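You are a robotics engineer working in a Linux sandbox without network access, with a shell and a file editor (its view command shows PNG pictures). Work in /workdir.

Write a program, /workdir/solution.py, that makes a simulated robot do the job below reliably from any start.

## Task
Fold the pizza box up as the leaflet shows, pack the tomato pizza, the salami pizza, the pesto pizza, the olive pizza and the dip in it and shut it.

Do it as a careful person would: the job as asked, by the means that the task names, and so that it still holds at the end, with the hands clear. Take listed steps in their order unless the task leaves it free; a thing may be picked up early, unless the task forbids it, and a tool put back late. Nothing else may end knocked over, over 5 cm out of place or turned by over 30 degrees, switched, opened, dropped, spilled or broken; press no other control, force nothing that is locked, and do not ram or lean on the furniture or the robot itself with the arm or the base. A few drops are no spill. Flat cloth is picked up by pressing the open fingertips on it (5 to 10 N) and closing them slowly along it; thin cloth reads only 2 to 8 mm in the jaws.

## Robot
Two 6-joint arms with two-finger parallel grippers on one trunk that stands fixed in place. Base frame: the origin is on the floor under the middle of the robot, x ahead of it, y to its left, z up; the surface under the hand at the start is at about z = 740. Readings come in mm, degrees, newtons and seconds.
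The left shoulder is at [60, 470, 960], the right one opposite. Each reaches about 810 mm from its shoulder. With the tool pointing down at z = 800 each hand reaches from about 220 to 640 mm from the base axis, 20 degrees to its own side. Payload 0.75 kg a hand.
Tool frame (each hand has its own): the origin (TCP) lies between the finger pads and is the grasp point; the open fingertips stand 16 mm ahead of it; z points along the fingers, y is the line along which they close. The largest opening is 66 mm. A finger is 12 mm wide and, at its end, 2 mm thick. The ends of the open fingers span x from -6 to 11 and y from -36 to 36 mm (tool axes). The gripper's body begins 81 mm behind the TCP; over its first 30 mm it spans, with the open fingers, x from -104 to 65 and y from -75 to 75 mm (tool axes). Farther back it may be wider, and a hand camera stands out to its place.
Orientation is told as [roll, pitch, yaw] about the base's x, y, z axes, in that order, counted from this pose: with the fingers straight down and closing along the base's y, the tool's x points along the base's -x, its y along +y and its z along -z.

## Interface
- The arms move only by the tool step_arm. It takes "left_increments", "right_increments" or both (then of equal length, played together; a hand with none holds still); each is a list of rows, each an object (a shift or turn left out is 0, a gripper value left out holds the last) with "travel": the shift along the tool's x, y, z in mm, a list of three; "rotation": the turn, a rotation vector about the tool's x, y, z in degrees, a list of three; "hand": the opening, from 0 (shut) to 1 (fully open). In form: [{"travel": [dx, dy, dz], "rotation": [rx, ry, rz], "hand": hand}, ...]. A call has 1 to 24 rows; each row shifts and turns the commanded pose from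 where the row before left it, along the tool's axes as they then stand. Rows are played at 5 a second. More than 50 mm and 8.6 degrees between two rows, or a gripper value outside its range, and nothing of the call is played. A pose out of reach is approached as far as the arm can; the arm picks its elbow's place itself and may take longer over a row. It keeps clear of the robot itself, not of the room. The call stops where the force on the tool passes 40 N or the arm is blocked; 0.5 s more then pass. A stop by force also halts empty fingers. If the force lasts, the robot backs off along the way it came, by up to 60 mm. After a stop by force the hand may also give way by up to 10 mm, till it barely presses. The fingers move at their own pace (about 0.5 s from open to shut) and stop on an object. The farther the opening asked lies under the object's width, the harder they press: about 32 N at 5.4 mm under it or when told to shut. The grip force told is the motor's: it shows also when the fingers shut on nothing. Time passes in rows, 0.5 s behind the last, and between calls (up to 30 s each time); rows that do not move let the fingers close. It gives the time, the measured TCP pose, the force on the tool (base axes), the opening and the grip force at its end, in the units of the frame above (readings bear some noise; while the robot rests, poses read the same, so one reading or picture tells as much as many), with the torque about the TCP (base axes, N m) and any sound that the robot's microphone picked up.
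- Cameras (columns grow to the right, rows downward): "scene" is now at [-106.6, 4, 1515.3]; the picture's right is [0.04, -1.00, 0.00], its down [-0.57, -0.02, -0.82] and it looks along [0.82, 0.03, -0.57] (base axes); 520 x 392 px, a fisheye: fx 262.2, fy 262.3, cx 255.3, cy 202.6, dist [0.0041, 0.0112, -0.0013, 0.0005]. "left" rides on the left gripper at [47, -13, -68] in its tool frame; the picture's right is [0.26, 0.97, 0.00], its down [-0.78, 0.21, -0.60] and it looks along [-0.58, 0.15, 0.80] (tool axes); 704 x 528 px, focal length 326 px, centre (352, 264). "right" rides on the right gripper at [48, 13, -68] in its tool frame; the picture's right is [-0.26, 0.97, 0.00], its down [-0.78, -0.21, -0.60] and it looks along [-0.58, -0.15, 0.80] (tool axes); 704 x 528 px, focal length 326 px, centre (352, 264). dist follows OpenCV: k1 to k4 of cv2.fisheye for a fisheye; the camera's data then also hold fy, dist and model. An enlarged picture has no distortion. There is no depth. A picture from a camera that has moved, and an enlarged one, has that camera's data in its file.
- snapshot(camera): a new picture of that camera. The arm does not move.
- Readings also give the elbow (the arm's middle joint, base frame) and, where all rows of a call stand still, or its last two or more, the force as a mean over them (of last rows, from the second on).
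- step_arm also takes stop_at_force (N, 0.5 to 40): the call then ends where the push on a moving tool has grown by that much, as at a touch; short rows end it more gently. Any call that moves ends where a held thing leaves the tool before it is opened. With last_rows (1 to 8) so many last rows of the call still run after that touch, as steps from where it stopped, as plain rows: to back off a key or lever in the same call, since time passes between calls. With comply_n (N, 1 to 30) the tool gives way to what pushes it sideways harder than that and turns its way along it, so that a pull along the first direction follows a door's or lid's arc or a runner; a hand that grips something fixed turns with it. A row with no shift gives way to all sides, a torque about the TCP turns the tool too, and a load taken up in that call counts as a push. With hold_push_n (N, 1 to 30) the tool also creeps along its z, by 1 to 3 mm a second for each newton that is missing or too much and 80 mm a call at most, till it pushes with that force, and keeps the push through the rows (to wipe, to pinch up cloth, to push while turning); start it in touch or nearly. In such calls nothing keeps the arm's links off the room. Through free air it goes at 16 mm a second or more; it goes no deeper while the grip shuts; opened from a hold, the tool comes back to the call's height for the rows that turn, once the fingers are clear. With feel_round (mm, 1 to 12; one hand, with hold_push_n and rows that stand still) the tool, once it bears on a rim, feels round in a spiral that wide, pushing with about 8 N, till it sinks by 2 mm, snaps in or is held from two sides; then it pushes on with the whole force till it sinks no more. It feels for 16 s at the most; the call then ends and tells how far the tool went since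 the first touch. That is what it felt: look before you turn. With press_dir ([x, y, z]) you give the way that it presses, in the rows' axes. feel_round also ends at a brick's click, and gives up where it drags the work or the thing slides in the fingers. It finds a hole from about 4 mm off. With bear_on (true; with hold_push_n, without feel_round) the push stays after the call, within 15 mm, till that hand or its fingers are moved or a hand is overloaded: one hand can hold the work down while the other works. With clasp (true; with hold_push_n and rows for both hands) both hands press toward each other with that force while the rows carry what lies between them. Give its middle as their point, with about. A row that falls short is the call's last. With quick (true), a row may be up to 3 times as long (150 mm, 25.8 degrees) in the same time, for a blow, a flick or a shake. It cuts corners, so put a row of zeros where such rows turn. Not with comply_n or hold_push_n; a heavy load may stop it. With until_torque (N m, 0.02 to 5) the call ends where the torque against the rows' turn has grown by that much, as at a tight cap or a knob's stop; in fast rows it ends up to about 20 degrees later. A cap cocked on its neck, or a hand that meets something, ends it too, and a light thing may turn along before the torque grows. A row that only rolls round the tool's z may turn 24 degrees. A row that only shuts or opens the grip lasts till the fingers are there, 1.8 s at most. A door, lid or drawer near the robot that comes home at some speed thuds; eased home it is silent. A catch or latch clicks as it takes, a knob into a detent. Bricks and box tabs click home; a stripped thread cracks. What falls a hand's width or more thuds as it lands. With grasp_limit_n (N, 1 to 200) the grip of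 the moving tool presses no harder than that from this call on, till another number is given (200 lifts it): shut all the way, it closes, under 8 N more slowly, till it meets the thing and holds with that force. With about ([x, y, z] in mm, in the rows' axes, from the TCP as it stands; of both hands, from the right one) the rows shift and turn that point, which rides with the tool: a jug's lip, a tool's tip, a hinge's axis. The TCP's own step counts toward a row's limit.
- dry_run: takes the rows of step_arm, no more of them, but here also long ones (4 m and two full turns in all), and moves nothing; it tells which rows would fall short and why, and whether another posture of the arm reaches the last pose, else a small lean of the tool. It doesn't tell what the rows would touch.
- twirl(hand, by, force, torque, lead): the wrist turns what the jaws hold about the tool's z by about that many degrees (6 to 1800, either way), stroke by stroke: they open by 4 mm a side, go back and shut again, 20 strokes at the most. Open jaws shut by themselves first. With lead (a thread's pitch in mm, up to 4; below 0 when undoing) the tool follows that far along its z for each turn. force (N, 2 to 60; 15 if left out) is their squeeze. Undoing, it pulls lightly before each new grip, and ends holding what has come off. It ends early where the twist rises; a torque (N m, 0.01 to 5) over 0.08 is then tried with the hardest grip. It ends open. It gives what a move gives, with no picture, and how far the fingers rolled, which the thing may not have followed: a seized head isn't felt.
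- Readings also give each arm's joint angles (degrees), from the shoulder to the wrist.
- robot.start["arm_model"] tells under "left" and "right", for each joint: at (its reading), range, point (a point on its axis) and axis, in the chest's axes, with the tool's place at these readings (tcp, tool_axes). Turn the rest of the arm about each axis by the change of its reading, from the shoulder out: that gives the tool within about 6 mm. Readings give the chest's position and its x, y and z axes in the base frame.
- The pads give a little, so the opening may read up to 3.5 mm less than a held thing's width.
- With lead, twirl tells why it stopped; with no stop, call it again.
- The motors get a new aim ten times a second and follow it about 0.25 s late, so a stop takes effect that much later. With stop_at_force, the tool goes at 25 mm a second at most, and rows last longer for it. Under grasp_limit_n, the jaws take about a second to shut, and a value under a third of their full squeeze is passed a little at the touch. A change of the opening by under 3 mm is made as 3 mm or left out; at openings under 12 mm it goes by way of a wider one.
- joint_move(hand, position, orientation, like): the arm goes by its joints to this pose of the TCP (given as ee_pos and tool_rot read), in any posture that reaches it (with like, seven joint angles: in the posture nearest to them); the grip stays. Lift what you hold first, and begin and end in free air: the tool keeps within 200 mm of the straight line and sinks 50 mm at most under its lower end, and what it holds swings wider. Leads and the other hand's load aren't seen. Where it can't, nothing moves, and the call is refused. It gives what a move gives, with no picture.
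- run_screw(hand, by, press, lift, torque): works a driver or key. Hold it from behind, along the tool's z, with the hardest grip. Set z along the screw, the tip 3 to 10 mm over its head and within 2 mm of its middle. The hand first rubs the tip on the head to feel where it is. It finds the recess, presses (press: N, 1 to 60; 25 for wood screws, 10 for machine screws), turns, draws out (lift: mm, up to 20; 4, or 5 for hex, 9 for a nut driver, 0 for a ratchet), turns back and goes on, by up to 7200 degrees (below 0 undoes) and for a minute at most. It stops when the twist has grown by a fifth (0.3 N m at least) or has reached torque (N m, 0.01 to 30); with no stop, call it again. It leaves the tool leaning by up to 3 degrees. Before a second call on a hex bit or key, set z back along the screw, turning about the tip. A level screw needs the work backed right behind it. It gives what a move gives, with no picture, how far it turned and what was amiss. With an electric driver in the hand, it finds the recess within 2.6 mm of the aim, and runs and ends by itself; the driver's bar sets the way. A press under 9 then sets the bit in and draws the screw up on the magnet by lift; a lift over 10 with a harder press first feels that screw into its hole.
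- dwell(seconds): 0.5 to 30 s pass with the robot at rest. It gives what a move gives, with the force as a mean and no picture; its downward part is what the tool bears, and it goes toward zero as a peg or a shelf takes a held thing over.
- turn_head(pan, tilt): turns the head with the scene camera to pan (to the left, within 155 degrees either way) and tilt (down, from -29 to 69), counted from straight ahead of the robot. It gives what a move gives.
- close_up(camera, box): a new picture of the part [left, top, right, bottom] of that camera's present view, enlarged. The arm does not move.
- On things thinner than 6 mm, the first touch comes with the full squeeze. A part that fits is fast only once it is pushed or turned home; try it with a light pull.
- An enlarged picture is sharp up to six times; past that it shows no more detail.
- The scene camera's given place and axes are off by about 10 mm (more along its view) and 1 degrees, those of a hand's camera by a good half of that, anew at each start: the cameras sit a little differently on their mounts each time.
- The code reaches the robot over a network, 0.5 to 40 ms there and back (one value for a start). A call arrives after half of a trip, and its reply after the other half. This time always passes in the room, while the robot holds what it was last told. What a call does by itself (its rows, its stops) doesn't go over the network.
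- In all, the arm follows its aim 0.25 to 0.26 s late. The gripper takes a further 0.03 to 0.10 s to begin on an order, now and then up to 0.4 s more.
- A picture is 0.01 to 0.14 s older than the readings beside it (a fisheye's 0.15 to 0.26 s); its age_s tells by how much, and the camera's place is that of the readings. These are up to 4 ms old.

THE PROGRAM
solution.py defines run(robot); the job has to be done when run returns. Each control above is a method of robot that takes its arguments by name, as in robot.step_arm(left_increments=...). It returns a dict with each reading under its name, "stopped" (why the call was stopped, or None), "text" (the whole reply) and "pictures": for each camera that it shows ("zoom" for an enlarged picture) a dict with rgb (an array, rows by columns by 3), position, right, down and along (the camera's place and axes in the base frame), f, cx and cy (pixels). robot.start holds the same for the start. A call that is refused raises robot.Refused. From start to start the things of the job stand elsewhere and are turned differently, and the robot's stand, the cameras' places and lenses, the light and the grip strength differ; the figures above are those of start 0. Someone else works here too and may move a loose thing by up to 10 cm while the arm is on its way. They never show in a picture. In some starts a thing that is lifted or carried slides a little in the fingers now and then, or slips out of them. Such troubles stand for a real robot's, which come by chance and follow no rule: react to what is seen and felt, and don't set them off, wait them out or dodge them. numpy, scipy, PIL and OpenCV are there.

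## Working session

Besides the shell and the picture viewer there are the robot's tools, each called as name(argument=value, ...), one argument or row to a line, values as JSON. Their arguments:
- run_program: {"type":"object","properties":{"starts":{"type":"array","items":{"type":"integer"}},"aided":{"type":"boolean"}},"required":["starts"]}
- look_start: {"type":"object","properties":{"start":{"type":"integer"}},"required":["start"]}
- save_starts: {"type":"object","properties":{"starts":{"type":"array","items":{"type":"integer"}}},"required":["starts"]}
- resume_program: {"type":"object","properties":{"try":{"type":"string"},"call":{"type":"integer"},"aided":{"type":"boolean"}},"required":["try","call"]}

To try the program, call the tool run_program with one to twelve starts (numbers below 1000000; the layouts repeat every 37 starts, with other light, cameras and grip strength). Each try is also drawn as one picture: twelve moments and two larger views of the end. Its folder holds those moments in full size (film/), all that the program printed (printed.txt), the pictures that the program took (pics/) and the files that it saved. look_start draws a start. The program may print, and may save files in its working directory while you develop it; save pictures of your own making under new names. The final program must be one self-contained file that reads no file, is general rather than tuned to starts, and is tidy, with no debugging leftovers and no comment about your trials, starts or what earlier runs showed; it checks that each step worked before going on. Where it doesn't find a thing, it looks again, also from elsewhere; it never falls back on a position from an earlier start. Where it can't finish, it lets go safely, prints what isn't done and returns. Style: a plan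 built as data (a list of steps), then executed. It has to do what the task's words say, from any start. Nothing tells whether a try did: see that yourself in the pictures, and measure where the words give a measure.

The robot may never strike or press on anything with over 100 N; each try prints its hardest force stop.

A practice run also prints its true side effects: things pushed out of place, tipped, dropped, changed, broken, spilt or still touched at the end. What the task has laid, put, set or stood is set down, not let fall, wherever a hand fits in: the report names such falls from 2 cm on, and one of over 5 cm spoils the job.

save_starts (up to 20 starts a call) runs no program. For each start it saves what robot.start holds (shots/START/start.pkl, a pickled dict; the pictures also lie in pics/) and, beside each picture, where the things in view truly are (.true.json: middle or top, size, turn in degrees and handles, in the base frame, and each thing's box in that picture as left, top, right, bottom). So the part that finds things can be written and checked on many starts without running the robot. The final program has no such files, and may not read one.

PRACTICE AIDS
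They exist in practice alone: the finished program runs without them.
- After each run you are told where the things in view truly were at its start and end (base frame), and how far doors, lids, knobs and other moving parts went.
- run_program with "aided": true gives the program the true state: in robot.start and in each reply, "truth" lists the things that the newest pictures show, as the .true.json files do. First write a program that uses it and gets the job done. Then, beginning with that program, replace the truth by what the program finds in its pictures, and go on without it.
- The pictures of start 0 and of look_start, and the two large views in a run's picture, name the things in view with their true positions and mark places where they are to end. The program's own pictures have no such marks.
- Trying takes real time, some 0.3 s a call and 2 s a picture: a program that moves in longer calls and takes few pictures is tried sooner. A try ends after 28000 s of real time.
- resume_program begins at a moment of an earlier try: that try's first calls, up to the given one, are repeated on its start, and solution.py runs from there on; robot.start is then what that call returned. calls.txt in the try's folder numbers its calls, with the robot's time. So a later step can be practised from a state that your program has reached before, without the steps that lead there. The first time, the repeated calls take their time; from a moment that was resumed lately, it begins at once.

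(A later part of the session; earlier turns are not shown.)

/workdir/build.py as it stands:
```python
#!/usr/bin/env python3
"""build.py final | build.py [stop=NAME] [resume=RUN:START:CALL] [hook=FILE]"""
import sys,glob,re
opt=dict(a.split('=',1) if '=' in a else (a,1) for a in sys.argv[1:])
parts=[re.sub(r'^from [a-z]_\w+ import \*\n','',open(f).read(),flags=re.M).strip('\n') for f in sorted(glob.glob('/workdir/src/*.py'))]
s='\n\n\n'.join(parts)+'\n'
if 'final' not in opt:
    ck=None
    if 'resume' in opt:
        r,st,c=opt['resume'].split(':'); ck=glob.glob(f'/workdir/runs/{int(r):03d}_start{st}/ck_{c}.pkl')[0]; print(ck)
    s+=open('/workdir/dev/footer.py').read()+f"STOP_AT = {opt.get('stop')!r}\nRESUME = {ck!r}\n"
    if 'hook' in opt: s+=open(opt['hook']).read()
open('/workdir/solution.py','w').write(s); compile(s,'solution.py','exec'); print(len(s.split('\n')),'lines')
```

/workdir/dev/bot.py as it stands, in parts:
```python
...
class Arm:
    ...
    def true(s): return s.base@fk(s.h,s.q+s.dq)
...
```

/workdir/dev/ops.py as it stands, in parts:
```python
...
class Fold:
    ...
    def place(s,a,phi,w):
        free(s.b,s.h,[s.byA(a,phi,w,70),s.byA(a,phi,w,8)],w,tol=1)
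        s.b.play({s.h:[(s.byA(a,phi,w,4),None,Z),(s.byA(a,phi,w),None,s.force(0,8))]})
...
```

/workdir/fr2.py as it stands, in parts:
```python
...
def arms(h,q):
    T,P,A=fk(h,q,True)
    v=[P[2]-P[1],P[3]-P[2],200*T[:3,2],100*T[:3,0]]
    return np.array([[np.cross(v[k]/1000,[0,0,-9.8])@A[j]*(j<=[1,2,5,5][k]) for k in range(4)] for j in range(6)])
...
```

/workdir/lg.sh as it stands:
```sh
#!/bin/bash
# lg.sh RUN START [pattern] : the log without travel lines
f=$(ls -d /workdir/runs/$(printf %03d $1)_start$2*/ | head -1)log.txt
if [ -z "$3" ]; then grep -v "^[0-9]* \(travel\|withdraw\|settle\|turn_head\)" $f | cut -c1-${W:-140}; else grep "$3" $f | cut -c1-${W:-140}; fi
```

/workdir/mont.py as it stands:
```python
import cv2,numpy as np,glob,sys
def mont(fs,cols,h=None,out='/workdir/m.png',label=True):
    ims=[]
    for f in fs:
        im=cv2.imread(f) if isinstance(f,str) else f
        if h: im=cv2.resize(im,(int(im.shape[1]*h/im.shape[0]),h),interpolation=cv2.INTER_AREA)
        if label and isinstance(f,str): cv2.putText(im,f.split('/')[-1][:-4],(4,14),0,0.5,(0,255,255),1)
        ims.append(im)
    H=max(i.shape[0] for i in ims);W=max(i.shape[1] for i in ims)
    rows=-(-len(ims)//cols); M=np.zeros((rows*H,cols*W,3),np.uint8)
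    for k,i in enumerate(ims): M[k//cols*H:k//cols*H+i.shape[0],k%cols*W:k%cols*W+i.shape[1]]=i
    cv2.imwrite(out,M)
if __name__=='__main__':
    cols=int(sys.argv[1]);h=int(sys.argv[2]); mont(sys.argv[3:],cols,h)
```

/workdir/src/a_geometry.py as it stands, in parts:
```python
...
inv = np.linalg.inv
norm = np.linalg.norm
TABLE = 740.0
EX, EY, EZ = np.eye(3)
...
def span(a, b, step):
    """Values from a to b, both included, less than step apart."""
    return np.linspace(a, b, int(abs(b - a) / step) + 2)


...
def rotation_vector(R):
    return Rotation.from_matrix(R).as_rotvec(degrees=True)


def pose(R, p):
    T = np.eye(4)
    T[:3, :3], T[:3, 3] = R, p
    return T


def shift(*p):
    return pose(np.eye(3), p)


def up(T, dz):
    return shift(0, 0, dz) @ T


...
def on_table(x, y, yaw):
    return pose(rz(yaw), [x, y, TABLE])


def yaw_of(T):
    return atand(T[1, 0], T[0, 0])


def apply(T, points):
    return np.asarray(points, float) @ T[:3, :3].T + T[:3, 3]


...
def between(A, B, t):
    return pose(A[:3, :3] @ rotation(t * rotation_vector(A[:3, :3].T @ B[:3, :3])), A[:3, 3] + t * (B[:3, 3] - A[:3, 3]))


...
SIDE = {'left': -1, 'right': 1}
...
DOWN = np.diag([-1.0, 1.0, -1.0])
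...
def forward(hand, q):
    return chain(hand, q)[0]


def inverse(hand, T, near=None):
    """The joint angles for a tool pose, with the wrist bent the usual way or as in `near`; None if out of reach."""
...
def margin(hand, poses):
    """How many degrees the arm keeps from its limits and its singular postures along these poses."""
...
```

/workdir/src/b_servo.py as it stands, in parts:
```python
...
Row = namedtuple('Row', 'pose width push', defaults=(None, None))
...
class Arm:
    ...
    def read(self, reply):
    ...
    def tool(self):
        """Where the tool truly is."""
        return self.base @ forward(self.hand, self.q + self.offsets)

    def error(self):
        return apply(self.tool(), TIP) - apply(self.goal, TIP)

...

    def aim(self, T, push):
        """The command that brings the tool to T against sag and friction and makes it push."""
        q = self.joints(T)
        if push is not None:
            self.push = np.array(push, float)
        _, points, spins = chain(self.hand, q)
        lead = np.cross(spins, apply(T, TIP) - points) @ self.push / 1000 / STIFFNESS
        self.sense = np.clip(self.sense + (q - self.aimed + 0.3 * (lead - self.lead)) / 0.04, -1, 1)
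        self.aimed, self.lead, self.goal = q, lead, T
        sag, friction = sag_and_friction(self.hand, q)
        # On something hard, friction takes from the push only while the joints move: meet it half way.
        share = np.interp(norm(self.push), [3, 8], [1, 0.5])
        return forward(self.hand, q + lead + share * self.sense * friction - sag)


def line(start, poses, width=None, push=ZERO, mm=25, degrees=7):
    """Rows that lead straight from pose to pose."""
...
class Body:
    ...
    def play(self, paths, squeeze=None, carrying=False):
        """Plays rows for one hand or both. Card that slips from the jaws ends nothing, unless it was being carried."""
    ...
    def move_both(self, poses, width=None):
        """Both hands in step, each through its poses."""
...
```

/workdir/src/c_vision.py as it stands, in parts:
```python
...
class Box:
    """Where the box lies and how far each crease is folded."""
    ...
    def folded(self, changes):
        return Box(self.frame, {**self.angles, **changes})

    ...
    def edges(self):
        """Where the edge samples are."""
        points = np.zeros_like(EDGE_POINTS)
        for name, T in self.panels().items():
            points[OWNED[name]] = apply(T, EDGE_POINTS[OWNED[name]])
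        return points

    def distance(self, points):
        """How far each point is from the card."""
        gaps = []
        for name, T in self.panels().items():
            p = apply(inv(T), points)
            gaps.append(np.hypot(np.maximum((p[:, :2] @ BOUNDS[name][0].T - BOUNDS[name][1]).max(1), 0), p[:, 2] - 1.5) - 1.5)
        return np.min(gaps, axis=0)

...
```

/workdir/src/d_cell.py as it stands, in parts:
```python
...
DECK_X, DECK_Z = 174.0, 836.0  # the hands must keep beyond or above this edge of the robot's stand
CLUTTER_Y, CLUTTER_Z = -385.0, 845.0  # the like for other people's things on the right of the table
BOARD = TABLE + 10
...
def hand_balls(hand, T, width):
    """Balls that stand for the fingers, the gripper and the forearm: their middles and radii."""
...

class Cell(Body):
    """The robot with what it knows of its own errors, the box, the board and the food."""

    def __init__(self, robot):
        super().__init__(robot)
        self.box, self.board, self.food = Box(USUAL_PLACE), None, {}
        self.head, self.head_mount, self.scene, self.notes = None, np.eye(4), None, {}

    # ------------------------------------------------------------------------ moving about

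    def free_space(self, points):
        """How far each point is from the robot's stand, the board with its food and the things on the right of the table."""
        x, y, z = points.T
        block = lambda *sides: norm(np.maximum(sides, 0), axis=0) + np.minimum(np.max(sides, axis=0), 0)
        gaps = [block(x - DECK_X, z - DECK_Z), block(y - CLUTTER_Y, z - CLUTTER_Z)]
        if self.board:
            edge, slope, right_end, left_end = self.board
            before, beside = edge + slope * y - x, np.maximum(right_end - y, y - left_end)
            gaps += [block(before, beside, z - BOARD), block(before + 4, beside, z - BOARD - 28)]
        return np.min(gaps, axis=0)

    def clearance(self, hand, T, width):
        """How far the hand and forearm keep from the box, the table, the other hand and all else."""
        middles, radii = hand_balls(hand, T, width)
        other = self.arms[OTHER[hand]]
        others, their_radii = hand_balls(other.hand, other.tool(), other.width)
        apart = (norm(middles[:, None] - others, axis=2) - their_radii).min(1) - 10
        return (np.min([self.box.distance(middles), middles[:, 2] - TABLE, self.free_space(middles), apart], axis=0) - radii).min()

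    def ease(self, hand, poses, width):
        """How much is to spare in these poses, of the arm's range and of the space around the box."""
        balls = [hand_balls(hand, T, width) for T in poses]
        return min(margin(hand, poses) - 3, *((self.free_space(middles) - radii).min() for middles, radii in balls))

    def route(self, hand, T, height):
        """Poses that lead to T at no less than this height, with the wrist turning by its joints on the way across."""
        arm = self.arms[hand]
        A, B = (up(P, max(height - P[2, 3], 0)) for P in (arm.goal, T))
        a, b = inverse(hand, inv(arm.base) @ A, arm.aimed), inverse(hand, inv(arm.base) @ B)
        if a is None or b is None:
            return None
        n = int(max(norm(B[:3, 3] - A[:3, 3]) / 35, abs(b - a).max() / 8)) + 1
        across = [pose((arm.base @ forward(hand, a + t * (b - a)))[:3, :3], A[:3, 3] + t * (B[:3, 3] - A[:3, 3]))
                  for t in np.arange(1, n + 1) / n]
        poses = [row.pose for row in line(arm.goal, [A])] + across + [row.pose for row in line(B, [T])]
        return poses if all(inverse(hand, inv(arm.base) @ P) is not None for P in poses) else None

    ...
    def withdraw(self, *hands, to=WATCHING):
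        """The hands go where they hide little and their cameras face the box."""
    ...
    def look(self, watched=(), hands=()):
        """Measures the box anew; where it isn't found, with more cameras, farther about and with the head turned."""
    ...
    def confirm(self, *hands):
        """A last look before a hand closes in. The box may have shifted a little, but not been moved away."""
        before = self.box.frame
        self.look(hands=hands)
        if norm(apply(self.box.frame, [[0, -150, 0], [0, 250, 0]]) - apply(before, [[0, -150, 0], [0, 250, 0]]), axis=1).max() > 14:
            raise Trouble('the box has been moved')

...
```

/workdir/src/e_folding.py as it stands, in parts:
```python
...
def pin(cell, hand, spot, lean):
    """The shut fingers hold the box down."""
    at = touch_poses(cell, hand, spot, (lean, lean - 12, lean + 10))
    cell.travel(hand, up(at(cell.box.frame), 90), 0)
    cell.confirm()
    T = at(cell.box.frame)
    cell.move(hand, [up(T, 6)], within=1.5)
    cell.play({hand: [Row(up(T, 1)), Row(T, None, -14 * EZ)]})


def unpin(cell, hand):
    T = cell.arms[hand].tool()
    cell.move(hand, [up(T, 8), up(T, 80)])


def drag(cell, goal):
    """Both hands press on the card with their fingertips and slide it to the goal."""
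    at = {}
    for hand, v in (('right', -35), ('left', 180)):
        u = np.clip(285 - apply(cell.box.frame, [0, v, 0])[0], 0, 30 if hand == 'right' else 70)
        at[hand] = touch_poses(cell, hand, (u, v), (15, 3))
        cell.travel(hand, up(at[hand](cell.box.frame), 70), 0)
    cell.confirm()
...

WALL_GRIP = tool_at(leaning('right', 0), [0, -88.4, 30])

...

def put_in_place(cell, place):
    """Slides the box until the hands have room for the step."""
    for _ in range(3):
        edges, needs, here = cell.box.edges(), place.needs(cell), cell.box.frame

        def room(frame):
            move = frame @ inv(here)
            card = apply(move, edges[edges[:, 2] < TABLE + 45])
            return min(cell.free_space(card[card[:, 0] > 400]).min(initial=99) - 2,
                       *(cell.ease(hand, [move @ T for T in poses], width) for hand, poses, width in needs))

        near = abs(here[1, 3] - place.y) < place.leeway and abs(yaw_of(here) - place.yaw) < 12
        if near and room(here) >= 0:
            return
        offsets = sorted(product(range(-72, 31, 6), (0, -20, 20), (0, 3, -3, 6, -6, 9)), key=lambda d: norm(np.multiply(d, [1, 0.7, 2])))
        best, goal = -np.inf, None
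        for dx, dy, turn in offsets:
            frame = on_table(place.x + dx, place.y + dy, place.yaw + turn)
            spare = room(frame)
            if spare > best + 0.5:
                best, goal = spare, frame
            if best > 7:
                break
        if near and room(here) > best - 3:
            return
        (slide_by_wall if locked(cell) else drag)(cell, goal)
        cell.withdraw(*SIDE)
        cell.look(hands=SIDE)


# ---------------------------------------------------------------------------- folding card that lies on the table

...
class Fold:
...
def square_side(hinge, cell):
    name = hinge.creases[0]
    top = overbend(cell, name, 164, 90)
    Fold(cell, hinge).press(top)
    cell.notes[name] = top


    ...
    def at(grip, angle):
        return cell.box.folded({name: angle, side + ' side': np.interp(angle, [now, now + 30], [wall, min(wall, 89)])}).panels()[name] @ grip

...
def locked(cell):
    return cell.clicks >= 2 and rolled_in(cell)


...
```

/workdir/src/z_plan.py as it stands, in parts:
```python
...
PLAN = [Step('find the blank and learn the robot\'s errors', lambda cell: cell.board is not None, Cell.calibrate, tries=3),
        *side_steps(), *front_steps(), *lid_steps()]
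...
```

```bash
cd /workdir; python3 - <<'E'
s=open('src/b_servo.py').read()
s=s.replace("""    def aim(self, T, push):""","""    def as_read(self, T):
        \"\"\"What the readings tell when the tool is truly at T.\"\"\"
        q = inverse(self.hand, inv(self.base) @ T)
        return T if q is None else forward(self.hand, q - self.offsets)

    def aim(self, T, push):""")
open('src/b_servo.py','w').write(s)
s=open('src/d_cell.py').read()
s=s.replace("""class Cell(Body):""","""def outside(*sides):
    \"\"\"The distance from a block, given how far beyond each of its sides the points lie.\"\"\"
    return norm(np.maximum(sides, 0), axis=0) + np.minimum(np.max(sides, axis=0), 0)


def off_deck(points):
    return outside(points[:, 0] - DECK_X, points[:, 2] - DECK_Z)


class Cell(Body):""")
a=s.index("    def free_space"); b=s.index("    def clearance")
s=s[:a]+'''    def free_space(self, points):
        """How far each point is from the board with its food and the things on the right of the table."""
        x, y, z = points.T
        gaps = [outside(y - CLUTTER_Y, z - CLUTTER_Z)]
        if self.board:
            edge, slope, right_end, left_end = self.board
            before, beside = edge + slope * y - x, np.maximum(right_end - y, y - left_end)
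            gaps += [outside(before, beside, z - BOARD), outside(before + 4, beside, z - BOARD - 28)]
        return np.min(gaps, axis=0)

'''+s[b:]
s=s.replace("""        return (np.min([self.box.distance(middles), middles[:, 2] - TABLE, self.free_space(middles), apart], axis=0) - radii).min()""",
"""        gaps = [self.box.distance(middles), middles[:, 2] - TABLE, self.free_space(middles), off_deck(middles), apart]
        return (np.min(gaps, axis=0) - radii).min()""")
a=s.index("    def ease"); b=s.index("    def route")
s=s[:a]+'''    def ease(self, hand, poses, width):
        """How much is to spare in these poses, of the arm's range and of the space around the box."""
        told = [self.arms[hand].as_read(T) for T in poses]
        spare = [margin(hand, told) - 2]
        for T, command in zip(poses, told):
            middles, radii = hand_balls(hand, T, width)
            pushing = apply(shift(-4, 0, -30) @ command @ inv(T), middles)
            spare.append((np.minimum(self.free_space(middles), off_deck(pushing)) - radii).min())
        return min(spare)

'''+s[b:]
open('src/d_cell.py','w').write(s)
s=open('src/e_folding.py').read()
a=s.index("    cell.confirm()\n    start = cell.box.frame\n    cell.move_both"); b=s.index("WALL_GRIP =")
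s=s[:a]+'''    cell.confirm()
    start = cell.box.frame
    cell.play({hand: line(cell.arms[hand].goal, [up(at[hand](start), 4)], mm=18) + [Row(at[hand](start), None, -13 * EZ)] for hand in at})
    landed = {hand: shift(*cell.arms[hand].error()) for hand in at}
    ways = {hand: at[hand](goal)[:3, 3] - at[hand](start)[:3, 3] for hand in at}
    pushes = {hand: 7.5 * way / max(norm(way), 4) - 13 * EZ for hand, way in ways.items()}
    shares = span(0, 1, 12 / (max(map(norm, ways.values())) + 1))[1:]
    for _ in range(3):
        cell.play({hand: [Row(landed[hand] @ at[hand](between(start, goal, t)), None, pushes[hand]) for t in shares] for hand in at})
        lags = {hand: np.clip(-cell.arms[hand].error(), -5, 5) * [1, 1, 0] for hand in at}
        if max(map(norm, lags.values())) < 2:
            break
        pushes, shares = {hand: pushes[hand] + 0.7 * lags[hand] for hand in at}, [1, 1]
    cell.box = Box(goal, cell.box.angles)
    cell.move_both({hand: [up(cell.arms[hand].tool(), dz) for dz in (6, 70)] for hand in at})


'''+s[b:]
open('src/e_folding.py','w').write(s)
E
cat lay.py; python3 lay.py | cut -c1-200; ls ck; sed -n 1,40p t14.py
```

```text
import json,numpy as np
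np.set_printoptions(precision=0,suppress=True,linewidth=200)
for s in range(20):
    T={}
    for c in ('scene','left','right'):
        for t in json.load(open(f'shots/{s}/pics/000_{c}.true.json'))['things']: T[t['name']]=t
    b=T['pizza box']; f=np.array([T[n]['centre'][:2] for n in ('tomato pizza','salami pizza','pesto pizza','olive pizza','dip') if n in T])
    p=np.polyfit(f[:,1],f[:,0],1)
    print(s,'box',np.array(b['centre'][:2]),b['yaw'],'edge@-200,0,200',np.polyval(p,[-200,0,200])-45,'food',f.ravel(),[int(T[n]['yaw']) for n in T if n.endswith('pizza')])
0 box [ 361. -110.] -4.0 edge@-200,0,200 [542. 556. 571.] food [ 613.  162.  606.   64.  599.  -34.  592. -131.  586. -222.] [-91, -96, -92, -97]
1 box [ 339. -141.] 2.0 edge@-200,0,200 [553. 547. 542.] food [ 591.   44.  594.  -53.  596. -151.  599. -249.  601. -340.] [-86, -91, -87, -92]
2 box [271.   4.] 1.0 edge@-200,0,200 [482. 482. 483.] food [ 528.  186.  528.   88.  527.  -10.  527. -108.  527. -199.] [-87, -92, -88, -93]
3 box [300.  58.] -5.0 edge@-200,0,200 [476. 493. 511.] food [ 552.  160.  544.   63.  535.  -35.  527. -132.  519. -223.] [-92, -97, -93, -98]
4 box [ 317. -108.] 17.0 edge@-200,0,200 [478. 483. 487.] food [ 533.  209.  530.  111.  528.   13.  526.  -85.  524. -176.] [-88, -93, -89, -94]
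5 box [ 291. -103.] -3.0 edge@-200,0,200 [509. 514. 519.] food [ 563.  164.  560.   66.  558.  -32.  556. -130.  553. -221.] [-88, -93, -89, -94]
6 box [316. -44.] 19.0 edge@-200,0,200 [485. 503. 521.] food [ 569.  228.  560.  130.  551.   32.  542.  -65.  534. -156.] [-92, -97, -93, -98]
7 box [ 297. -101.] 14.0 edge@-200,0,200 [504. 493. 483.] food [ 524.  266.  530.  168.  535.   70.  540.  -27.  544. -118.] [-84, -89, -85, -90]
8 box [348. -74.] -21.0 edge@-200,0,200 [516. 543. 569.] food [ 605.  129.  592.   32.  579.  -65.  566. -162.  554. -252.] [-95, -100, -96, -101]
9 box [ 320. -123.] 12.0 edge@-200,0,200 [523. 522. 521.] food [ 567.   25.  567.  -73.  568. -171.  568. -269.  569. -360.] [-87, -92, -88, -93]
10 box [301. -15.] 29.0 edge@-200,0,200 [517. 500. 483.] food [ 522.  266.  531.  169.  539.   71.  547.  -27.  555. -117.] [-82, -87, -83, -88]
11 box [289.  62.] -27.0 edge@-200,0,200 [515. 507. 499.] food [ 563. -284.  559. -186.  555.  -88.  552.   10.  548.  101.] [95, 90, 94, 89]
12 box [314. -48.] 16.0 edge@-200,0,200 [512. 529. 545.] food [ 555. -228.  563. -131.  571.  -33.  579.   65.  586.  155.] [88, 83, 87, 82]
13 box [ 386. -163.] -9.0 edge@-200,0,200 [542. 542. 543.] food [ 588.  207.  587.  109.  587.   11.  587.  -87.  587. -178.] [-87, -92, -88, -93]
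14 box [337.  64.] 6.0 edge@-200,0,200 [547. 560. 573.] food [ 620.  228.  614.  131.  607.   33.  601.  -65.  595. -156.] [-91, -96, -92, -97]
15 box [290.   2.] 19.0 edge@-200,0,200 [519. 494. 470.] food [ 511.  230.  523.  132.  535.   35.  547.  -62.  558. -152.] [-80, -85, -81, -86]
16 box [290. -12.] 28.0 edge@-200,0,200 [475. 486. 497.] food [ 542.  204.  537.  106.  532.    8.  526.  -90.  521. -181.] [-90, -95, -91, -96]
17 box [311. -78.] -11.0 edge@-200,0,200 [499. 496. 494.] food [ 540.   71.  542.  -27.  543. -125.  544. -223.  545. -314.] [-86, -91, -87, -92]
18 box [ 325. -169.] 18.0 edge@-200,0,200 [491. 476. 462.] food [ 518.   46.  525.  -52.  532. -150.  539. -247.  546. -338.] [-83, -88, -84, -89]
19 box [ 331. -119.] 13.0 edge@-200,0,200 [508. 498. 488.] food [ 536.  141.  541.   43.  546.  -55.  550. -153.  555. -244.] [-84, -89, -85, -90]
a.pkl
b.pkl
c.pkl
drag.pkl
far.pkl
near.pkl
from t12 import *
np.set_printoptions(precision=3,suppress=True,linewidth=200)
for j in range(6):
    X=[];Y=[];K=[];G=[]
    for i,((s,h),R) in enumerate(D.items()):
        for r in R:
            if abs(r['sense'][j])>0.99:
                t=tq(h,r['q'])[j]; load=abs(t@[1.9,1.3,1,-0.15]); sn=r['sense'][j]; k=r['kind']
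                X.append([*-t,-1,sn,sn*load,sn*(k=='travel'),sn*(k=='small')]); Y.append((r['aimed']+r['ahead']-r['q'])[j]); K.append(r['kind']); G.append(i)
    X,Y,K,G=map(np.array,(X,Y,K,G)); p0=np.r_[SAG[j],FRICTION[j],0,0]; lam=np.diag([4,4,4,4,4,0.3,6.,1,1])
    p=np.linalg.lstsq(np.vstack([X,lam]),np.r_[Y,lam@p0],rcond=None)[0]; res=Y-X@p
    print(j+1,p,'rms',[res[K==k].std().round(2) for k in('travel','slow','small')],'mean load',abs(X[:,6]).mean().round(2))
```

```bash
cd /workdir; python3 - <<'E'
s=open('src/e_folding.py').read()
a=s.index("def put_in_place"); b=s.index("# ---------------------------------------------------------------------------- folding card that lies")
s=s[:a]+'''def room(cell, needs, frame):
    """How much the card and the hands have to spare once the box is slid to this frame."""
    move = frame @ inv(cell.box.frame)
    card = apply(move, cell.box.edges())
    spare = cell.free_space(card[card[:, 0] > 400]).min(initial=99) - 1
    return spare if spare < -8 else min(spare, *(cell.ease(hand, [move @ T for T in poses], width) for hand, poses, width in needs))


def roomy_frame(cell, place, needs):
    """The frame nearest to the place that leaves room enough, or else the most."""
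    offsets = product(range(-72, 41, 4), (0, -20, 20), (0, 3, -3, 6, -6, 9, 12, 15))
    best, goal = -np.inf, None
    for dx, dy, turn in sorted(offsets, key=lambda d: norm(np.multiply(d, [1, 0.7, 2]))):
        frame = on_table(place.x + dx, place.y + dy, place.yaw + turn)
        spare = room(cell, needs, frame)
        if spare > best + 0.5:
            best, goal = spare, frame
        if best > 8:
            break
    return goal


def put_in_place(cell, place):
    """Slides the box until the hands have room for the step."""
    for _ in range(3):
        needs, here = place.needs(cell), cell.box.frame
        near = abs(here[1, 3] - place.y) < place.leeway and -12 < yaw_of(here) - place.yaw < 18
        spare = room(cell, needs, here)
        if near and spare >= 0:
            return
        goal = roomy_frame(cell, place, needs)
        if near and spare > room(cell, needs, goal) - 3:
            return
        (slide_by_wall if locked(cell) else drag)(cell, goal)
        cell.withdraw(*SIDE)
        cell.look(hands=SIDE)


'''+s[b:]
open('src/e_folding.py','w').write(s)
E
cat > mock.py <<'E'
import sys,pickle,glob,json,time; sys.path.insert(0,'/workdir/src')
from z_plan import *
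np.set_printoptions(precision=1,suppress=True,linewidth=220)
def load(path):
    first,_,d,state,arms,box=pickle.load(open(path,'rb')); c=object.__new__(Cell); c.__dict__.update(state); c.arms={}
    for h in arms: c.arms[h]=object.__new__(Arm); c.arms[h].__dict__.update(arms[h])
    c.box=Box(box['frame'],box['angles']); return c
def layout(s):
    T={}
    for c in ('scene','left','right'):
        for t in json.load(open(f'/workdir/shots/{s}/pics/000_{c}.true.json'))['things']: T[t['name']]=t
    names=[n for n in ('tomato pizza','salami pizza','pesto pizza','olive pizza','dip') if n in T]
    f=np.array([T[n]['centre'][:2] for n in names]); p=np.polyfit(f[:,1],f[:,0],1)
    return (p[1]-40,p[0],f[:,1].min()-50,f[:,1].max()+50),T
E
cat > t17.py <<'E'
from mock import *
cells=[load(glob.glob(p)[0]) for p in ('runs/076_start5/ck_173.pkl','runs/074_start2/ck_227.pkl')]
for c,s in zip(cells,(5,2)):
    print(np.array(c.board),np.array(layout(s)[0]))
    for h in SIDE: T=pose(DOWN,[260,-100*SIDE[h],760]); print(h,c.arms[h].offsets,c.arms[h].as_read(T)[:3,3]-T[:3,3],rotation_vector(c.arms[h].as_read(T)[:3,:3]@DOWN))
step=[s for s in PLAN if s.name=='raise the near side'][0]
for s in range(20):
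    out=[]
    for c in cells:
        c.board=layout(s)[0]; c.box=Box(on_table(350,-35,0)).folded({'far side':60}); needs=step.place.needs(c); t=time.time(); g=roomy_frame(c,step.place,needs)
        out.append(f'{g[:2,3]} {yaw_of(g):.0f} room {room(c,needs,g):.1f} t{time.time()-t:.1f}')
    print(s,np.array(c.board[:1]),*out)
E
python3 t17.py
```

```text
[ 526.5    0.  -258.7  204.7] [ 518.8    0.  -271.   214. ]
left [ 1.9 -0.3 -0.2 -4.6 -1.4  0.3] [ 0.8  8.4 -0.2] [-0.   3.3  5. ]
right [-1.3  1.  -0.2  2.2  1.7  1.8] [-3.9  7.6  3. ] [ 1.4 -1.5  4.7]
[ 496.1    0.  -233.9  229.9] [ 487.4    0.  -249.   236. ]
left [ 0.3 -0.4 -0.4 -0.8  0.1 -0.6] [ 0.3  3.3 -1.1] [0.3 0.3 1.5]
right [-0.2  0.2 -0.   0.9 -0.7 -2.1] [-0.9 -1.9  0.6] [-0.7 -0.1 -1.3]
0 [561.5] [378. -35.] 8 room 8.9 t0.2 [374. -35.] 8 room 9.0 t0.1
1 [552.3] [378. -35.] 8 room 8.9 t0.2 [374. -35.] 8 room 9.0 t0.1
2 [487.4] [366. -35.] 8 room -1.7 t0.8 [370. -35.] 5 room 0.5 t0.8
3 [498.3] [382. -15.] -1 room 0.5 t0.8 [378. -35.] -1 room 2.3 t0.8
4 [487.9] [370. -35.] 5 room -2.6 t0.8 [374. -35.] 2 room -0.2 t0.8
5 [518.8] [378. -35.] 8 room 8.9 t0.2 [374. -35.] 8 room 9.0 t0.1
6 [508.1] [386. -15.] -1 room 4.7 t0.9 [378. -15.] 2 room 5.9 t0.9
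7 [498.3] [370. -55.] 11 room 7.7 t0.8 [374. -35.] 8 room 8.9 t0.1
8 [547.7] [378. -35.] 8 room 8.9 t0.2 [374. -35.] 8 room 9.0 t0.1
9 [526.9] [378. -35.] 8 room 8.9 t0.2 [374. -35.] 8 room 9.0 t0.1
10 [505.] [378. -35.] 8 room 8.9 t0.2 [374. -35.] 8 room 9.0 t0.1
11 [512.] [378. -35.] 8 room 8.9 t0.2 [374. -35.] 8 room 9.0 t0.1
12 [533.6] [378. -35.] 8 room 8.9 t0.2 [374. -35.] 8 room 9.0 t0.1
13 [547.2] [378. -35.] 8 room 8.9 t0.2 [374. -35.] 8 room 9.0 t0.1
14 [565.2] [378. -35.] 8 room 8.9 t0.2 [374. -35.] 8 room 9.0 t0.2
15 [499.3] [374. -35.] 11 room 8.4 t0.2 [370. -35.] 11 room 8.6 t0.1
16 [491.1] [370. -15.] 5 room -3.0 t0.8 [374. -15.] 2 room -0.4 t0.8
17 [501.3] [386. -35.] 2 room 7.0 t0.9 [378. -35.] 5 room 8.2 t0.2
18 [481.2] [374. -35.] 5 room 1.4 t0.9 [374. -55.] 5 room 3.7 t0.9
19 [503.] [378. -35.] 8 room 8.9 t0.2 [374. -35.] 8 room 9.0 t0.1
```

```bash
cd /workdir; sed -i 's/p\[1\]-40/p[1]-32/; s/min()-50,f\[:,1\].max()+50/min()-37,f[:,1].max()+42/' mock.py; sed -i 's/top = overbend(cell, name, 164, 90)/top = overbend(cell, name, 160, 89.5)/' src/e_folding.py; ./build.py resume=76:5:173 stop="lift the inner"
```

```text
/workdir/runs/076_start5/ck_173.pkl
1757 lines
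```

resume_program(
  try="076_start5",
  call=173,
  aided=true,
)

```text
start 5: the program ran to its end; ended at 743 s after 322 calls; force stops 1, the hardest at 40 N; side effects: none; picture: runs/081_start5/film.png
truly, at the start (base frame, mm): pizza box middle [291.0, -103.0, 741.0], turned -3.0 degrees; tomato pizza middle [563.0, 164.0, 759.0], turned -88.0 degrees; pizza box inside top [291.0, -102.0, 743.0], turned -3.0 degrees; salami pizza middle [560.0, 66.0, 759.0], turned -93.0 degrees; pesto pizza middle [558.0, -32.0, 759.0], turned -89.0 degrees; olive pizza middle [556.0, -130.0, 759.0], turned -94.0 degrees; dip middle [553.0, -221.0, 763.0], turned -91.0 degrees; pizza box lid middle [304.0, 124.0, 741.0], turned to 0.0 degrees (shut 90.0, open 0.0); pizza box right lid wing middle [405.0, 122.0, 741.0], turned to 0.0 degrees (shut 90.0, open 0.0); pizza box back wall middle [298.0, 13.0, 741.0], turned to -0.0 degrees (shut 90.0, open 0.0); pizza box right back ear middle [409.0, 6.0, 741.0], turned to 0.0 degrees (shut 90.0, open 0.0); pizza box front wall middle [284.0, -220.0, 741.0], turned to -0.0 degrees (shut 90.0, open 0.0); pizza box lid flap middle [310.0, 231.0, 741.0], turned to 0.0 degrees (shut 90.0, open 0.0); pizza box right side middle [403.0, -110.0, 741.0], turned to 0.0 degrees (shut 90.0, open 0.0); pizza box wall top middle [283.0, -248.0, 741.0], turned to -0.0 degrees (shut 90.0, open 0.0); pizza box right front ear middle [396.0, -227.0, 741.0], turned to -0.0 degrees (shut 90.0, open 0.0)
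truly, at the end (base frame, mm): pizza box middle [365.0, -45.0, 742.0], turned 9.0 degrees; tomato pizza middle [563.0, 164.0, 759.0], turned -88.0 degrees; pizza box inside top [364.0, -44.0, 743.0], turned 9.0 degrees; salami pizza middle [560.0, 66.0, 759.0], turned -93.0 degrees; pesto pizza middle [558.0, -32.0, 759.0], turned -89.0 degrees; olive pizza middle [556.0, -130.0, 759.0], turned -94.0 degrees; dip middle [553.0, -221.0, 763.0], turned -91.0 degrees; pizza box inner wall middle [392.0, -216.0, 742.0], turned to -0.0 degrees (shut 90.0, open 0.0); pizza box wall top middle [387.0, -189.0, 742.0], turned to -0.0 degrees (shut 90.0, open 0.0); pizza box left front ear middle [322.0, -142.0, 767.0], turned to 89.3 degrees (shut 90.0, open 0.0); battery barrel middle [298.0, -497.0, 783.0], turned -90.0 degrees; pizza box front wall middle [383.0, -161.0, 742.0], turned to 0.1 degrees (shut 90.0, open 0.0); microphone handle middle [418.0, -507.0, 792.0], turned -90.0 degrees; pizza box lid flap middle [312.0, 286.0, 742.0], turned to 0.2 degrees (shut 90.0, open 0.0); pizza box right front ear middle [436.0, -124.0, 767.0], turned to 89.2 degrees (shut 90.0, open 0.0); cell holder middle [298.0, -537.0, 753.0], turned -90.0 degrees
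truly, parts that move: pizza box lid turns from 90 (shut) to 0 (open) degrees: 0 at the start, 0 to 0 on the way, -0 at the end; pizza box right lid wing turns from 90 (shut) to 0 (open) degrees: 0 at the start, 0 to 0.3 on the way, 0.3 at the end; pizza box back wall turns from 90 (shut) to 0 (open) degrees: -0 at the start, -0 to 0.1 on the way, -0 at the end; pizza box right back ear turns from 90 (shut) to 0 (open) degrees: 0 at the start, -78.9 to 0 on the way, -44.6 at the end; pizza box front wall turns from 90 (shut) to 0 (open) degrees: -0 at the start, -0 to 0.9 on the way, 0.1 at the end; pizza box lid flap turns from 90 (shut) to 0 (open) degrees: 0 at the start, 0 to 0.2 on the way, 0.2 at the end; pizza box right side turns from 90 (shut) to 0 (open) degrees: 0 at the start, 0 to 161.9 on the way, 88.8 at the end; pizza box wall top turns from 90 (shut) to 0 (open) degrees: -0 at the start, -0.1 to -0 on the way, -0 at the end
raise the near side: stopped in row 1 (right hand): the force on the tool passed its limit at 40 N (the readings are from after the stop); the commanded pose is now the measured one
fold in the near front ear: the near front ear is not in the fingers
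fold in the near front ear: the near front ear is not in the fingers
fold in the near front ear: the near front ear is not in the fingers
calls 495 first not done: fold in the near front ear
```

```bash
cd /workdir; ./lg.sh 81 5 RESULT; ./lg.sh 81 5 | sed -n 1,90p
```

```text
232 ==== RESULT 173 raise the near side ns=1(1)  t89
255 ==== RESULT 232 raise the near side ns=22(22)  t129
278 ==== RESULT 255 raise the near side ns=42(42)  t164
298 ==== RESULT 278 raise the near side ns=66(66) ok t197
321 ==== RESULT 298 square the far side fs=97(98) ffe=-43(-44) fbe=-45(-45) ok t248
355 ==== RESULT 321 square the near side ns=96(96) nfe=-45(-44) nbe=-44(-44) ok t317
381 ==== RESULT 355 fold in the far front ea fs=89(89) ffe=90(89) ok t377
422 ==== RESULT 381 fold in the near front e ns=90(89) nfe=-2(89)  t467
447 ==== RESULT 422 fold in the near front e ns=90(89) nfe=-3(89)  t507
472 ==== RESULT 447 fold in the near front e ns=90(89) nfe=-3(89)  t549
495 ==== RESULT 472 fold in the near front e ns=90(89) nfe=-3(89)  t590
173 ==== ATTEMPT raise the near side fs=62 box311,-50,742,-5,0
176 LOOK [310.9 -50.3 740. ] -5.3 d[-0.1 -0.3] -0.3 m191/0 rms0.31
177 drag l:e[-0.4  4.5 -0.5] F[-3.  4. 25.] w0.0 g24.6 r:e[-2.3 -0.7 -0.4] F[-1. -3. 21.] w0.0 g21.9 box311,-50,741,-5,0 
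178 drag l:e[5.1 3.5 0.2] F[-6.  1. 16.] w0.0 g24.1 r:e[-0.7 -0.5 -0.2] F[-9. -5. 18.] w0.0 g21.8 box360,-35,741,1,0 
179 drag l:e[5.1 3.6 0.2] F[-3.  4. 16.] w0.0 g23.9 r:e[-0.3 -0.6 -0.3] F[-11.  -5.  13.] w0.0 g22.4  
180 drag l:e[5.1 3.8 0.2] F[ 2.  3. 20.] w0.0 g24.2 r:e[ 0.3 -0.3 -0.2] F[-8. -3. 12.] w0.0 g21.8  
181 drag l:e[ 0.1  1.2 -2.9] F[-1.  0. -2.] w0.0 g23.9 r:e[-0.8 -2.   0.5] F[-0. -1. -2.] w0.0 g21.4 box360,-35,742,1,0 
188 LOOK [360.6 -35.3 740. ] 0.7 d[ 0.6 -0.3] -0.3 m1135/0 rms0.34
191 LOOK [360.6 -35.3 740. ] 0.7 d[ 0.6 -0.3] -0.3 m335/0 rms0.28
192 drag l:e[-1.5  3.1 -0.1] F[-3.  2. 17.] w0.0 g23.1 r:e[-1.2 -0.6 -0.6] F[-1. -4. 21.] w0.0 g24.6 box360,-35,741,1,0 
193 drag l:e[-0.3  3.  -0. ] F[ 7. -1. 10.] w0.0 g23.3 r:e[-2.2  0.8  0. ] F[-10.  -3.  15.] w0.0 g24.5 box367,-33,741,4,0 
194 drag l:e[-1.4  2.8 -0.2] F[ 7.  3. 12.] w0.0 g23.5 r:e[-0.3  0.2  0.1] F[-9. -1. 14.] w0.0 g24.3 box367,-33,741,5,0 
195 drag l:e[-3.1  0.6  0.1] F[1. 3. 7.] w0.0 g23.1 r:e[ 2.9 -1.7  0.2] F[-6.  1. 10.] w0.0 g24.7 box369,-34,741,5,0 
196 drag l:e[2.1 2.1 0.7] F[-1.  0. -2.] w0.0 g23.8 r:e[ 0.8 -0.8  0.6] F[-1. -0. -1.] w0.0 g24.1 box369,-35,742,5,0 
203 LOOK [369.4 -35.4 740. ] 5.0 d[ 0.4 -0.4] -0.0 m1153/0 rms0.32
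206 LOOK [369.3 -35.5 740. ] 5.0 d[ 0.3 -0.5] -0.0 m335/0 rms0.27
207 drag l:e[-1.   2.6 -0. ] F[-2.  2. 21.] w0.0 g21.7 r:e[-0.6 -1.5 -0.4] F[-1. -4. 19.] w0.0 g24.1 box369,-35,741,5,0 
208 drag l:e[0.7 0.6 0. ] F[ 4. -1. 10.] w0.0 g22.2 r:e[-0.9  0.1  0. ] F[-10.  -3.  14.] w0.0 g24.8 box371,-34,741,6,0 
209 drag l:e[ 0.8 -0.3  1.1] F[-1.  0. -2.] w0.0 g22.3 r:e[ 3.3 -1.7 -1.2] F[-0. -1. -2.] w0.0 g24.0 box371,-34,742,6,0 
216 LOOK [371.  -35.1 740. ] 5.3 d[ 0.  -1.1] -0.7 m1151/0 rms0.36
219 LOOK [371.  -35.4 740. ] 5.4 d[ 0.  -1.4] -0.6 m570/0 rms0.28
220 pry r:e[-1.  -0.8 -0.5] F[1. 0. 2.] w66.0 g0.1  
221 pry r:e[-0.8 -2.9 -0.9] F[-1. -3.  9.] w60.6 g0.1  
222 bear_down r:e[-0.1 -2.6 -0.2] F[ 0. -4. 28.] w60.3 g0.1  
223 roll_edge r:e[-0.4 -2.6 -0.2] F[-7. -9. 35.] w58.5 g9.1 ns=2 
224 roll_edge r:e[-1.3 -2.4 -2.7] F[-0.  0.  3.] w55.9 g1.2 box372,-34,741,6,0 stopped in row 1 (right hand): the force on the tool passed i
225 recover r:e[-0.5 -3.1 -3.6] F[-1. -1. -2.] w65.8 g0.0 box372,-34,742,6,0 
232 LOOK [372.7 -34.3 740. ] 5.5 d[ 0.7 -0.3] -0.5 m1063/0 rms0.41 ns=0.9(1)
232 ==== RESULT 173 raise the near side ns=1(1)  t89
232 ==== ATTEMPT raise the near side fs=62 ns=1 box372,-34,742,6,0
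235 LOOK [372.8 -34.5 740. ] 5.5 d[ 0.8 -0.5] -0.5 m564/0 rms0.31
236 pry r:e[-1.2  1.1  1.2] F[1. 0. 0.] w65.8 g0.0  
238 pry r:e[-0.2 -2.2 -0.7] F[-0. -0.  6.] w58.5 g0.0 box375,-32,742,6,0 
239 bear_down r:e[-0.  -2.1 -0.1] F[-1. -3. 24.] w58.5 g0.0  
240 roll_edge r:e[ 0.5 -2.1 -0. ] F[-5. -7. 30.] w56.2 g9.1 ns=3 box374,-33,742,6,0 
241 roll_edge r:e[-0.3 -2.2 -0.1] F[-6. -7. 27.] w55.9 g9.0 ns=10 box374,-33,741,6,0 
242 roll_edge r:e[-0.2 -2.  -0. ] F[-6. -7. 26.] w55.4 g9.3 ns=16 box374,-32,741,6,0 
243 roll_edge r:e[-0.4 -2.1  0.1] F[-5. -5. 28.] w55.1 g8.8 ns=23 box375,-32,741,6,0 
244 roll_edge r:e[-0.2 -2.  -0.3] F[-7. -6. 27.] w54.6 g9.0 ns=30 
245 roll_edge r:e[-0.1 -2.  -0.1] F[-8. -6. 27.] w54.1 g8.9 ns=37 
246 roll_edge r:e[-0.9 -1.7 -0.3] F[-9. -7. 28.] w52.3 g9.1 ns=43 box375,-32,742,6,0 
247 roll_edge r:e[-2.4 -1.7 -0.2] F[-9. -7. 27.] w51.0 g7.9 ns=45 
248 roll_edge  
249 let_go r:e[0.1 0.  0.5] F[4. 2. 1.] w65.8 g0.0 ns=22 box377,-31,742,6,0 
250 let_go r:e[-1.5  1.2  1. ] F[ 0. -1. -2.] w65.8 g0.1  
255 LOOK [377.5 -31.6 740. ] 5.7 d[ 0.5 -0.6] -0.3 m1086/0 rms0.40 ns=21.8(22)
255 ==== RESULT 232 raise the near side ns=22(22)  t129
255 ==== ATTEMPT raise the near side fs=62 ns=22 box377,-31,742,6,0
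258 LOOK [377.8 -31.8 740. ] 5.8 d[ 0.8 -0.8] -0.2 m523/0 rms0.30
259 come_down r:e[-0.9 -1.4 -0.8] F[-1. -0.  0.] w61.9 g0.1  
263 come_down r:e[ 0.5 -0.8 -1. ] F[-0. -2. 10.] w61.6 g0.1  
264 bear_down r:e[ 0.4 -0.8 -0.2] F[-3. -4. 27.] w61.4 g0.0  
265 lift_edge r:e[-0.  -0.9 -0.1] F[-5. -5. 26.] w54.1 g0.1  
266 roll_edge r:e[ 0.7 -0.9  0.1] F[-4. -6. 26.] w52.5 g8.8 ns=31 
267 roll_edge r:e[ 0.6 -0.8 -0.3] F[-5. -6. 26.] w51.0 g9.7 ns=44 box377,-31,741,6,0 
268 roll_edge r:e[-0.1 -0.9 -0.6] F[-5. -2. 24.] w48.4 g7.6 ns=57 
269 roll_edge r:e[-1.6 -1.1 -0.8] F[-6. -3. 26.] w45.5 g8.1 ns=68 box377,-31,742,6,0 
270 roll_edge r:e[-2.6 -1.2 -0.3] F[-10.  -8.  28.] w44.2 g9.0 ns=76 
271 roll_edge  
272 let_go r:e[1.8 1.  0.2] F[1. 2. 2.] w65.5 g0.0 ns=42 box382,-29,742,6,0 
273 let_go r:e[ 1.1 -0.1 -0.8] F[-0. -1. -2.] w66.0 g0.1  
278 LOOK [382.7 -30.3 740. ] 5.2 d[ 0.7 -1.3] -0.8 m962/0 rms0.39 ns=41.6(42)
278 ==== RESULT 255 raise the near side ns=42(42)  t164
278 ==== ATTEMPT raise the near side fs=61 ns=42 box382,-29,742,6,0
281 LOOK [382.8 -30.5 740. ] 5.2 d[ 0.8 -1.5] -0.8 m481/0 rms0.27
282 come_down r:e[-0.6  1.5  1.1] F[1. 1. 2.] w55.1 g0.1  
285 come_down r:e[ 0.   0.9 -1.1] F[-0.  1.  7.] w54.9 g0.1  
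286 stroke r:e[-0.7  0.8 -0.1] F[-3. -4. 20.] w46.0 g0.0 ns=44 box382,-30,742,6,0 
287 stroke r:e[-0.5  0.9 -0.4] F[-5. -4. 21.] w42.1 g0.0 ns=67 box382,-30,741,6,0 
288 stroke r:e[-0.2  1.2  0.4] F[-2. -2. 24.] w38.2 g0.1 ns=89 
289 stroke r:e[-2.4  0.8  1.2] F[-6. -5. 23.] w29.4 g0.0 ns=106 
290 stroke r:e[-2.4  0.3 -0.6] F[-7. -6. 22.] w20.8 g0.0 ns=116 
291 stroke  
292 let_go r:e[1.8 1.3 0.1] F[3. 2. 2.] w65.5 g0.0 ns=66 box387,-30,741,5,0 
293 let_go r:e[-0.8  1.3 -0.6] F[-1. -1. -3.] w65.5 g0.0 box387,-30,742,5,0 
298 LOOK [387.1 -30.6 740. ] 4.4 d[ 0.1 -0.6] -0.6 m826/0 rms0.40 ns=66.2(66)
298 ==== RESULT 278 raise the near side ns=66(66) ok t197
298 ==== ATTEMPT square the far side fs=61 ns=66 box387,-30,742,5,0
301 LOOK [387.2 -30.8 740. ] 4.4 d[ 0.2 -0.8] -0.6 m419/0 rms0.30
302 come_down r:e[-1.2  0.5 -1.4] F[1. 1. 2.] w65.5 g0.1  
304 come_down r:e[-1.8 -0.3 -0.9] F[-0. -1. 10.] w65.5 g0.4 box387,-30,741,5,0 
305 stroke r:e[ 0.2  0.1 -0.5] F[ 3.  1. 17.] w58.5 g0.1 fs=68 box388,-29,741,5,0 
306 stroke r:e[0.6 0.2 0.5] F[ 2.  1. 17.] w54.6 g0.0 fs=90 
307 stroke r:e[1.  0.5 0.4] F[-1. -1. 21.] w43.2 g0.1 fs=112 
308 stroke r:e[2.  0.2 0.9] F[ 3.  2. 21.] w25.7 g0.1 fs=134 ffe=-1 fbe=-1 box389,-30,741,5,0 
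309 stroke r:e[1.8 0.3 1.2] F[ 2.  1. 18.] w17.4 g13.9 fw=1 fs=149 ffe=-34 fbe=-34 box387,-31,741,6,0 
310 stroke r:e[ 0.2 -0.4 -0.3] F[ 0. -1.  0.] w10.9 g31.3 fs=161 ffe=-79 fbe=-79 box387,-31,742,6,0 stopped in row 1 (right hand): the held 
311 stroke r:e[-0.2  0.3 -1.1] F[-1.  0. 24.] w10.4 g30.7 box387,-31,741,6,0 
312 stroke  
313 let_go r:e[-2.2  1.1  0.5] F[-4. -4. 12.] w65.5 g0.1 fs=98 ffe=-44 fbe=-45 box384,-31,741,6,0 
```

```bash
cd /workdir; ./lg.sh 81 5 | sed -n '/^355 ==== ATT/,/^447 ==== RES/p' | cut -c1-130; ls runs/081_start5/pics | tail -40 | tr '\n' ' '; cat vt.py
```

```text
355 ==== ATTEMPT fold in the far front ear fs=96 ffe=-43 fbe=-45 ns=96 nfe=-44 nbe=-44 box383,-33,742,3,0
357 LOOK [383.8 -33.6 740. ] 2.1 d[ 0.8 -0.6] -0.9 m406/0 rms0.31
358 pin l:e[-3.1  2.6 -5.6] F[-3.  4.  3.] w0.0 g22.9 box384,-33,741,3,0 
362 pin l:e[0.9 0.6 0.1] F[-2.  2. 23.] w0.0 g23.3 box384,-33,741,3,0 
364 LOOK [384.5 -34.3 740. ] 2.1 d[ 0.5 -1.3] -0.9 m405/0 rms0.32
365 bend r:e[-1.3 -1.7  0.2] F[-1. -1.  1.] w23.9 g0.2  
368 bend r:e[-0.5 -0.6  0.1] F[-3. -1. -1.] w1.8 g31.7  
369 bend r:e[-12.4 -62.7   0.3] F[ 5.  4. -4.] w2.1 g19.6 fs=89 ffe=54 
370 bend r:e[-0.9 -0.1 -0.1] F[-5. -4.  3.] w2.1 g19.5 ffe=152 box384,-34,741,3,0 
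371 bend ffe=152 box384,-34,741,2,0 
372 bend r:e[-0.4  0.8  1.5] F[ 3.  4. -2.] w17.9 g0.2 ffe=89 box384,-34,741,3,0 
373 bend r:e[-0.8 -1.4  1.4] F[-1. -0. -3.] w17.9 g0.0  
374 unpin l:e[ 0.3  1.1 -5.5] F[ 1.  0. -1.] w0.0 g23.2 box383,-32,742,2,0 
381 LOOK [383.8 -33.2 740. ] 2.0 d[ 0.8 -1.2] -0.0 m1058/0 rms0.34 fs=88.5(89) ffe=89.6(89)
381 ==== RESULT 355 fold in the far front ea fs=89(89) ffe=90(89) ok t377
381 ==== ATTEMPT fold in the near front ear fs=89 ffe=89 fbe=-45 ns=96 nfe=-44 nbe=-44 box383,-32,742,2,0
384 LOOK [383.7 -33.3 740. ] 2.0 d[ 0.7 -1.3] -0.0 m387/0 rms0.28
385 drag l:e[-1.4  2.6 -0.1] F[-4.  7. 23.] w0.0 g22.1 r:e[-1.5 -0.3 -0.5] F[-1. -3. 17.] w0.0 g23.4 box383,-32,741,2,0 
386 drag l:e[5.  2.6 0. ] F[ 9.  1. 14.] w0.0 g21.9 r:e[-0.3  1.5  0. ] F[ 4.  6. 14.] w0.0 g23.8 box362,-49,741,8,0 
387 drag l:e[ 1.8  1.2 -0.1] F[10.  4. 17.] w0.0 g21.6 r:e[-1.2  0.1  0.2] F[ 3.  4. 16.] w0.0 g23.9 box361,-50,741,9,0 
388 drag l:e[1.1 1.2 0.1] F[11.  4. 19.] w0.0 g22.0 r:e[-1.3 -0.   0.2] F[ 2.  4. 16.] w0.0 g24.1 box360,-50,741,9,0 
389 drag l:e[ 0.6  1.2 -3.9] F[ 0. -0. -1.] w0.0 g21.8 r:e[-3.  -0.3 -1.8] F[-2. -1. -2.] w0.0 g23.5 box360,-50,742,9,0 
396 LOOK [360.2 -50.7 740. ] 8.5 d[ 0.2 -0.7] -0.5 m1054/0 rms0.36
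398 LOOK [360.3 -51.  740. ] 8.5 d[ 0.3 -1. ] -0.5 m356/1 rms0.28
399 pin l:e[ 1.   2.4 -4.5] F[0. 1. 1.] w0.0 g22.3  
403 pin l:e[ 0.8 -0.  -0. ] F[-2.  2. 26.] w0.0 g22.2 box361,-51,741,9,0 
406 LOOK [361.2 -52.2 740. ] 8.5 d[ 0.2 -1.2] -0.5 m314/0 rms0.28
407 bend r:e[-0.2 -1.1  3.5] F[1. 1. 2.] w23.9 g0.0  
409 bend r:e[-0.  -0.2  1.5] F[-3. -2.  0.] w2.1 g17.7  
410 bend r:e[ 24.  -57.    1.9] F[-2. -4.  4.] w2.1 g18.8 ns=89 nfe=57 
411 bend r:e[0.6 0.6 1.2] F[ 3.  4. -3.] w2.1 g18.8 nfe=152 
412 bend box361,-52,741,9,0 
413 bend r:e[-1.3  1.9  0.9] F[ 2.  4. -2.] w17.7 g0.0 nfe=89 
414 bend r:e[-1.9 -0.6 -1.2] F[-1. -0. -2.] w17.7 g0.1  
415 unpin l:e[-0.3  1.3 -3.8] F[ 0.  1. -2.] w0.0 g22.1 box360,-51,742,9,0 
422 LOOK [360.3 -51.3 740. ] 8.5 d[ 0.3 -0.3] -0.5 m1009/0 rms0.34 ns=89.8(89) nfe=-1.7(89)
422 ==== RESULT 381 fold in the near front e ns=90(89) nfe=-2(89)  t467
422 ==== ATTEMPT fold in the near front ear fs=89 ffe=89 fbe=-45 ns=89 nfe=89 nbe=-44 box360,-51,742,9,0
424 LOOK [360.5 -51.4 740. ] 8.5 d[ 0.5 -0.4] -0.5 m366/0 rms0.29 nfe=-1.7(89)
425 pin l:e[-1.3  3.3 -5.4] F[-3.  2.  2.] w0.0 g24.4 box360,-51,741,9,0 
429 pin l:e[ 0.6  0.  -0.2] F[-1.  3. 22.] w0.0 g24.0 box361,-52,741,9,0 
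432 LOOK [361.3 -52.5 740. ] 8.5 d[ 0.3 -0.5] -0.5 m320/0 rms0.29 nfe=-1.7(89)
433 bend r:e[-1.9  0.4  0.8] F[1. 1. 2.] w23.9 g0.1  
437 bend r:e[-0.1  0.1  0.5] F[-0. -1.  1.] w0.5 g0.1  
438 recover l:e[-1.5  1.9 -6.1] F[ 1. -2. -2.] w14.0 g0.1 box362,-49,742,9,0 
439 recover r:e[0.1 0.4 0.1] F[ 0. -1. -2.] w14.6 g0.0  
447 LOOK [361.8 -49.9 740. ] 8.5 d[-0.2 -0.9] -0.5 m1005/1 rms0.34 ns=89.5(89) nfe=-2.9(89)
447 ==== RESULT 422 fold in the near front e ns=90(89) nfe=-3(89)  t507
446_zoom.json 446_zoom.png 454_zoom.json 454_zoom.png 469_zoom.json 469_zoom.png 470_left.json 470_left.png 471_right.json 471_right.png 473_zoom.json 473_zoom.png 482_zoom.json 482_zoom.png 495_zoom.json 495_zoom.png 496_left.json 496_left.png 497_right.json 497_right.png 499_zoom.json 499_zoom.png 508_zoom.json 508_zoom.png 521_zoom.json 521_zoom.png 522_left.json 522_left.png 523_right.json 523_right.png 525_zoom.json 525_zoom.png 534_zoom.json 534_zoom.png 545_zoom.json 545_zoom.png 546_left.json 546_left.png 547_right.json 547_right.png import sys,pickle,time,json;sys.path.insert(0,'src')
from c_vision import *
from mont import mont
np.set_printoptions(precision=2,suppress=True,linewidth=200)
def draw(view,box,gain=None):
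    im=view.rgb[...,::-1]; im=np.uint8(np.clip(im*(gain or 200/np.percentile(im,90)),0,255)).copy()
    index,points,xy,n,scale=view.rims(box)
    if len(index):
        off,wood=view.find_edges(xy,n,np.clip(1.5*scale,1.8,45))
        for p,o,w in zip(xy,off,wood): cv2.circle(im,(int(p[0]),int(p[1])),1,(0,255,0) if np.isfinite(o) else (0,0,255) if w else (255,100,0),-1)
    return im
```

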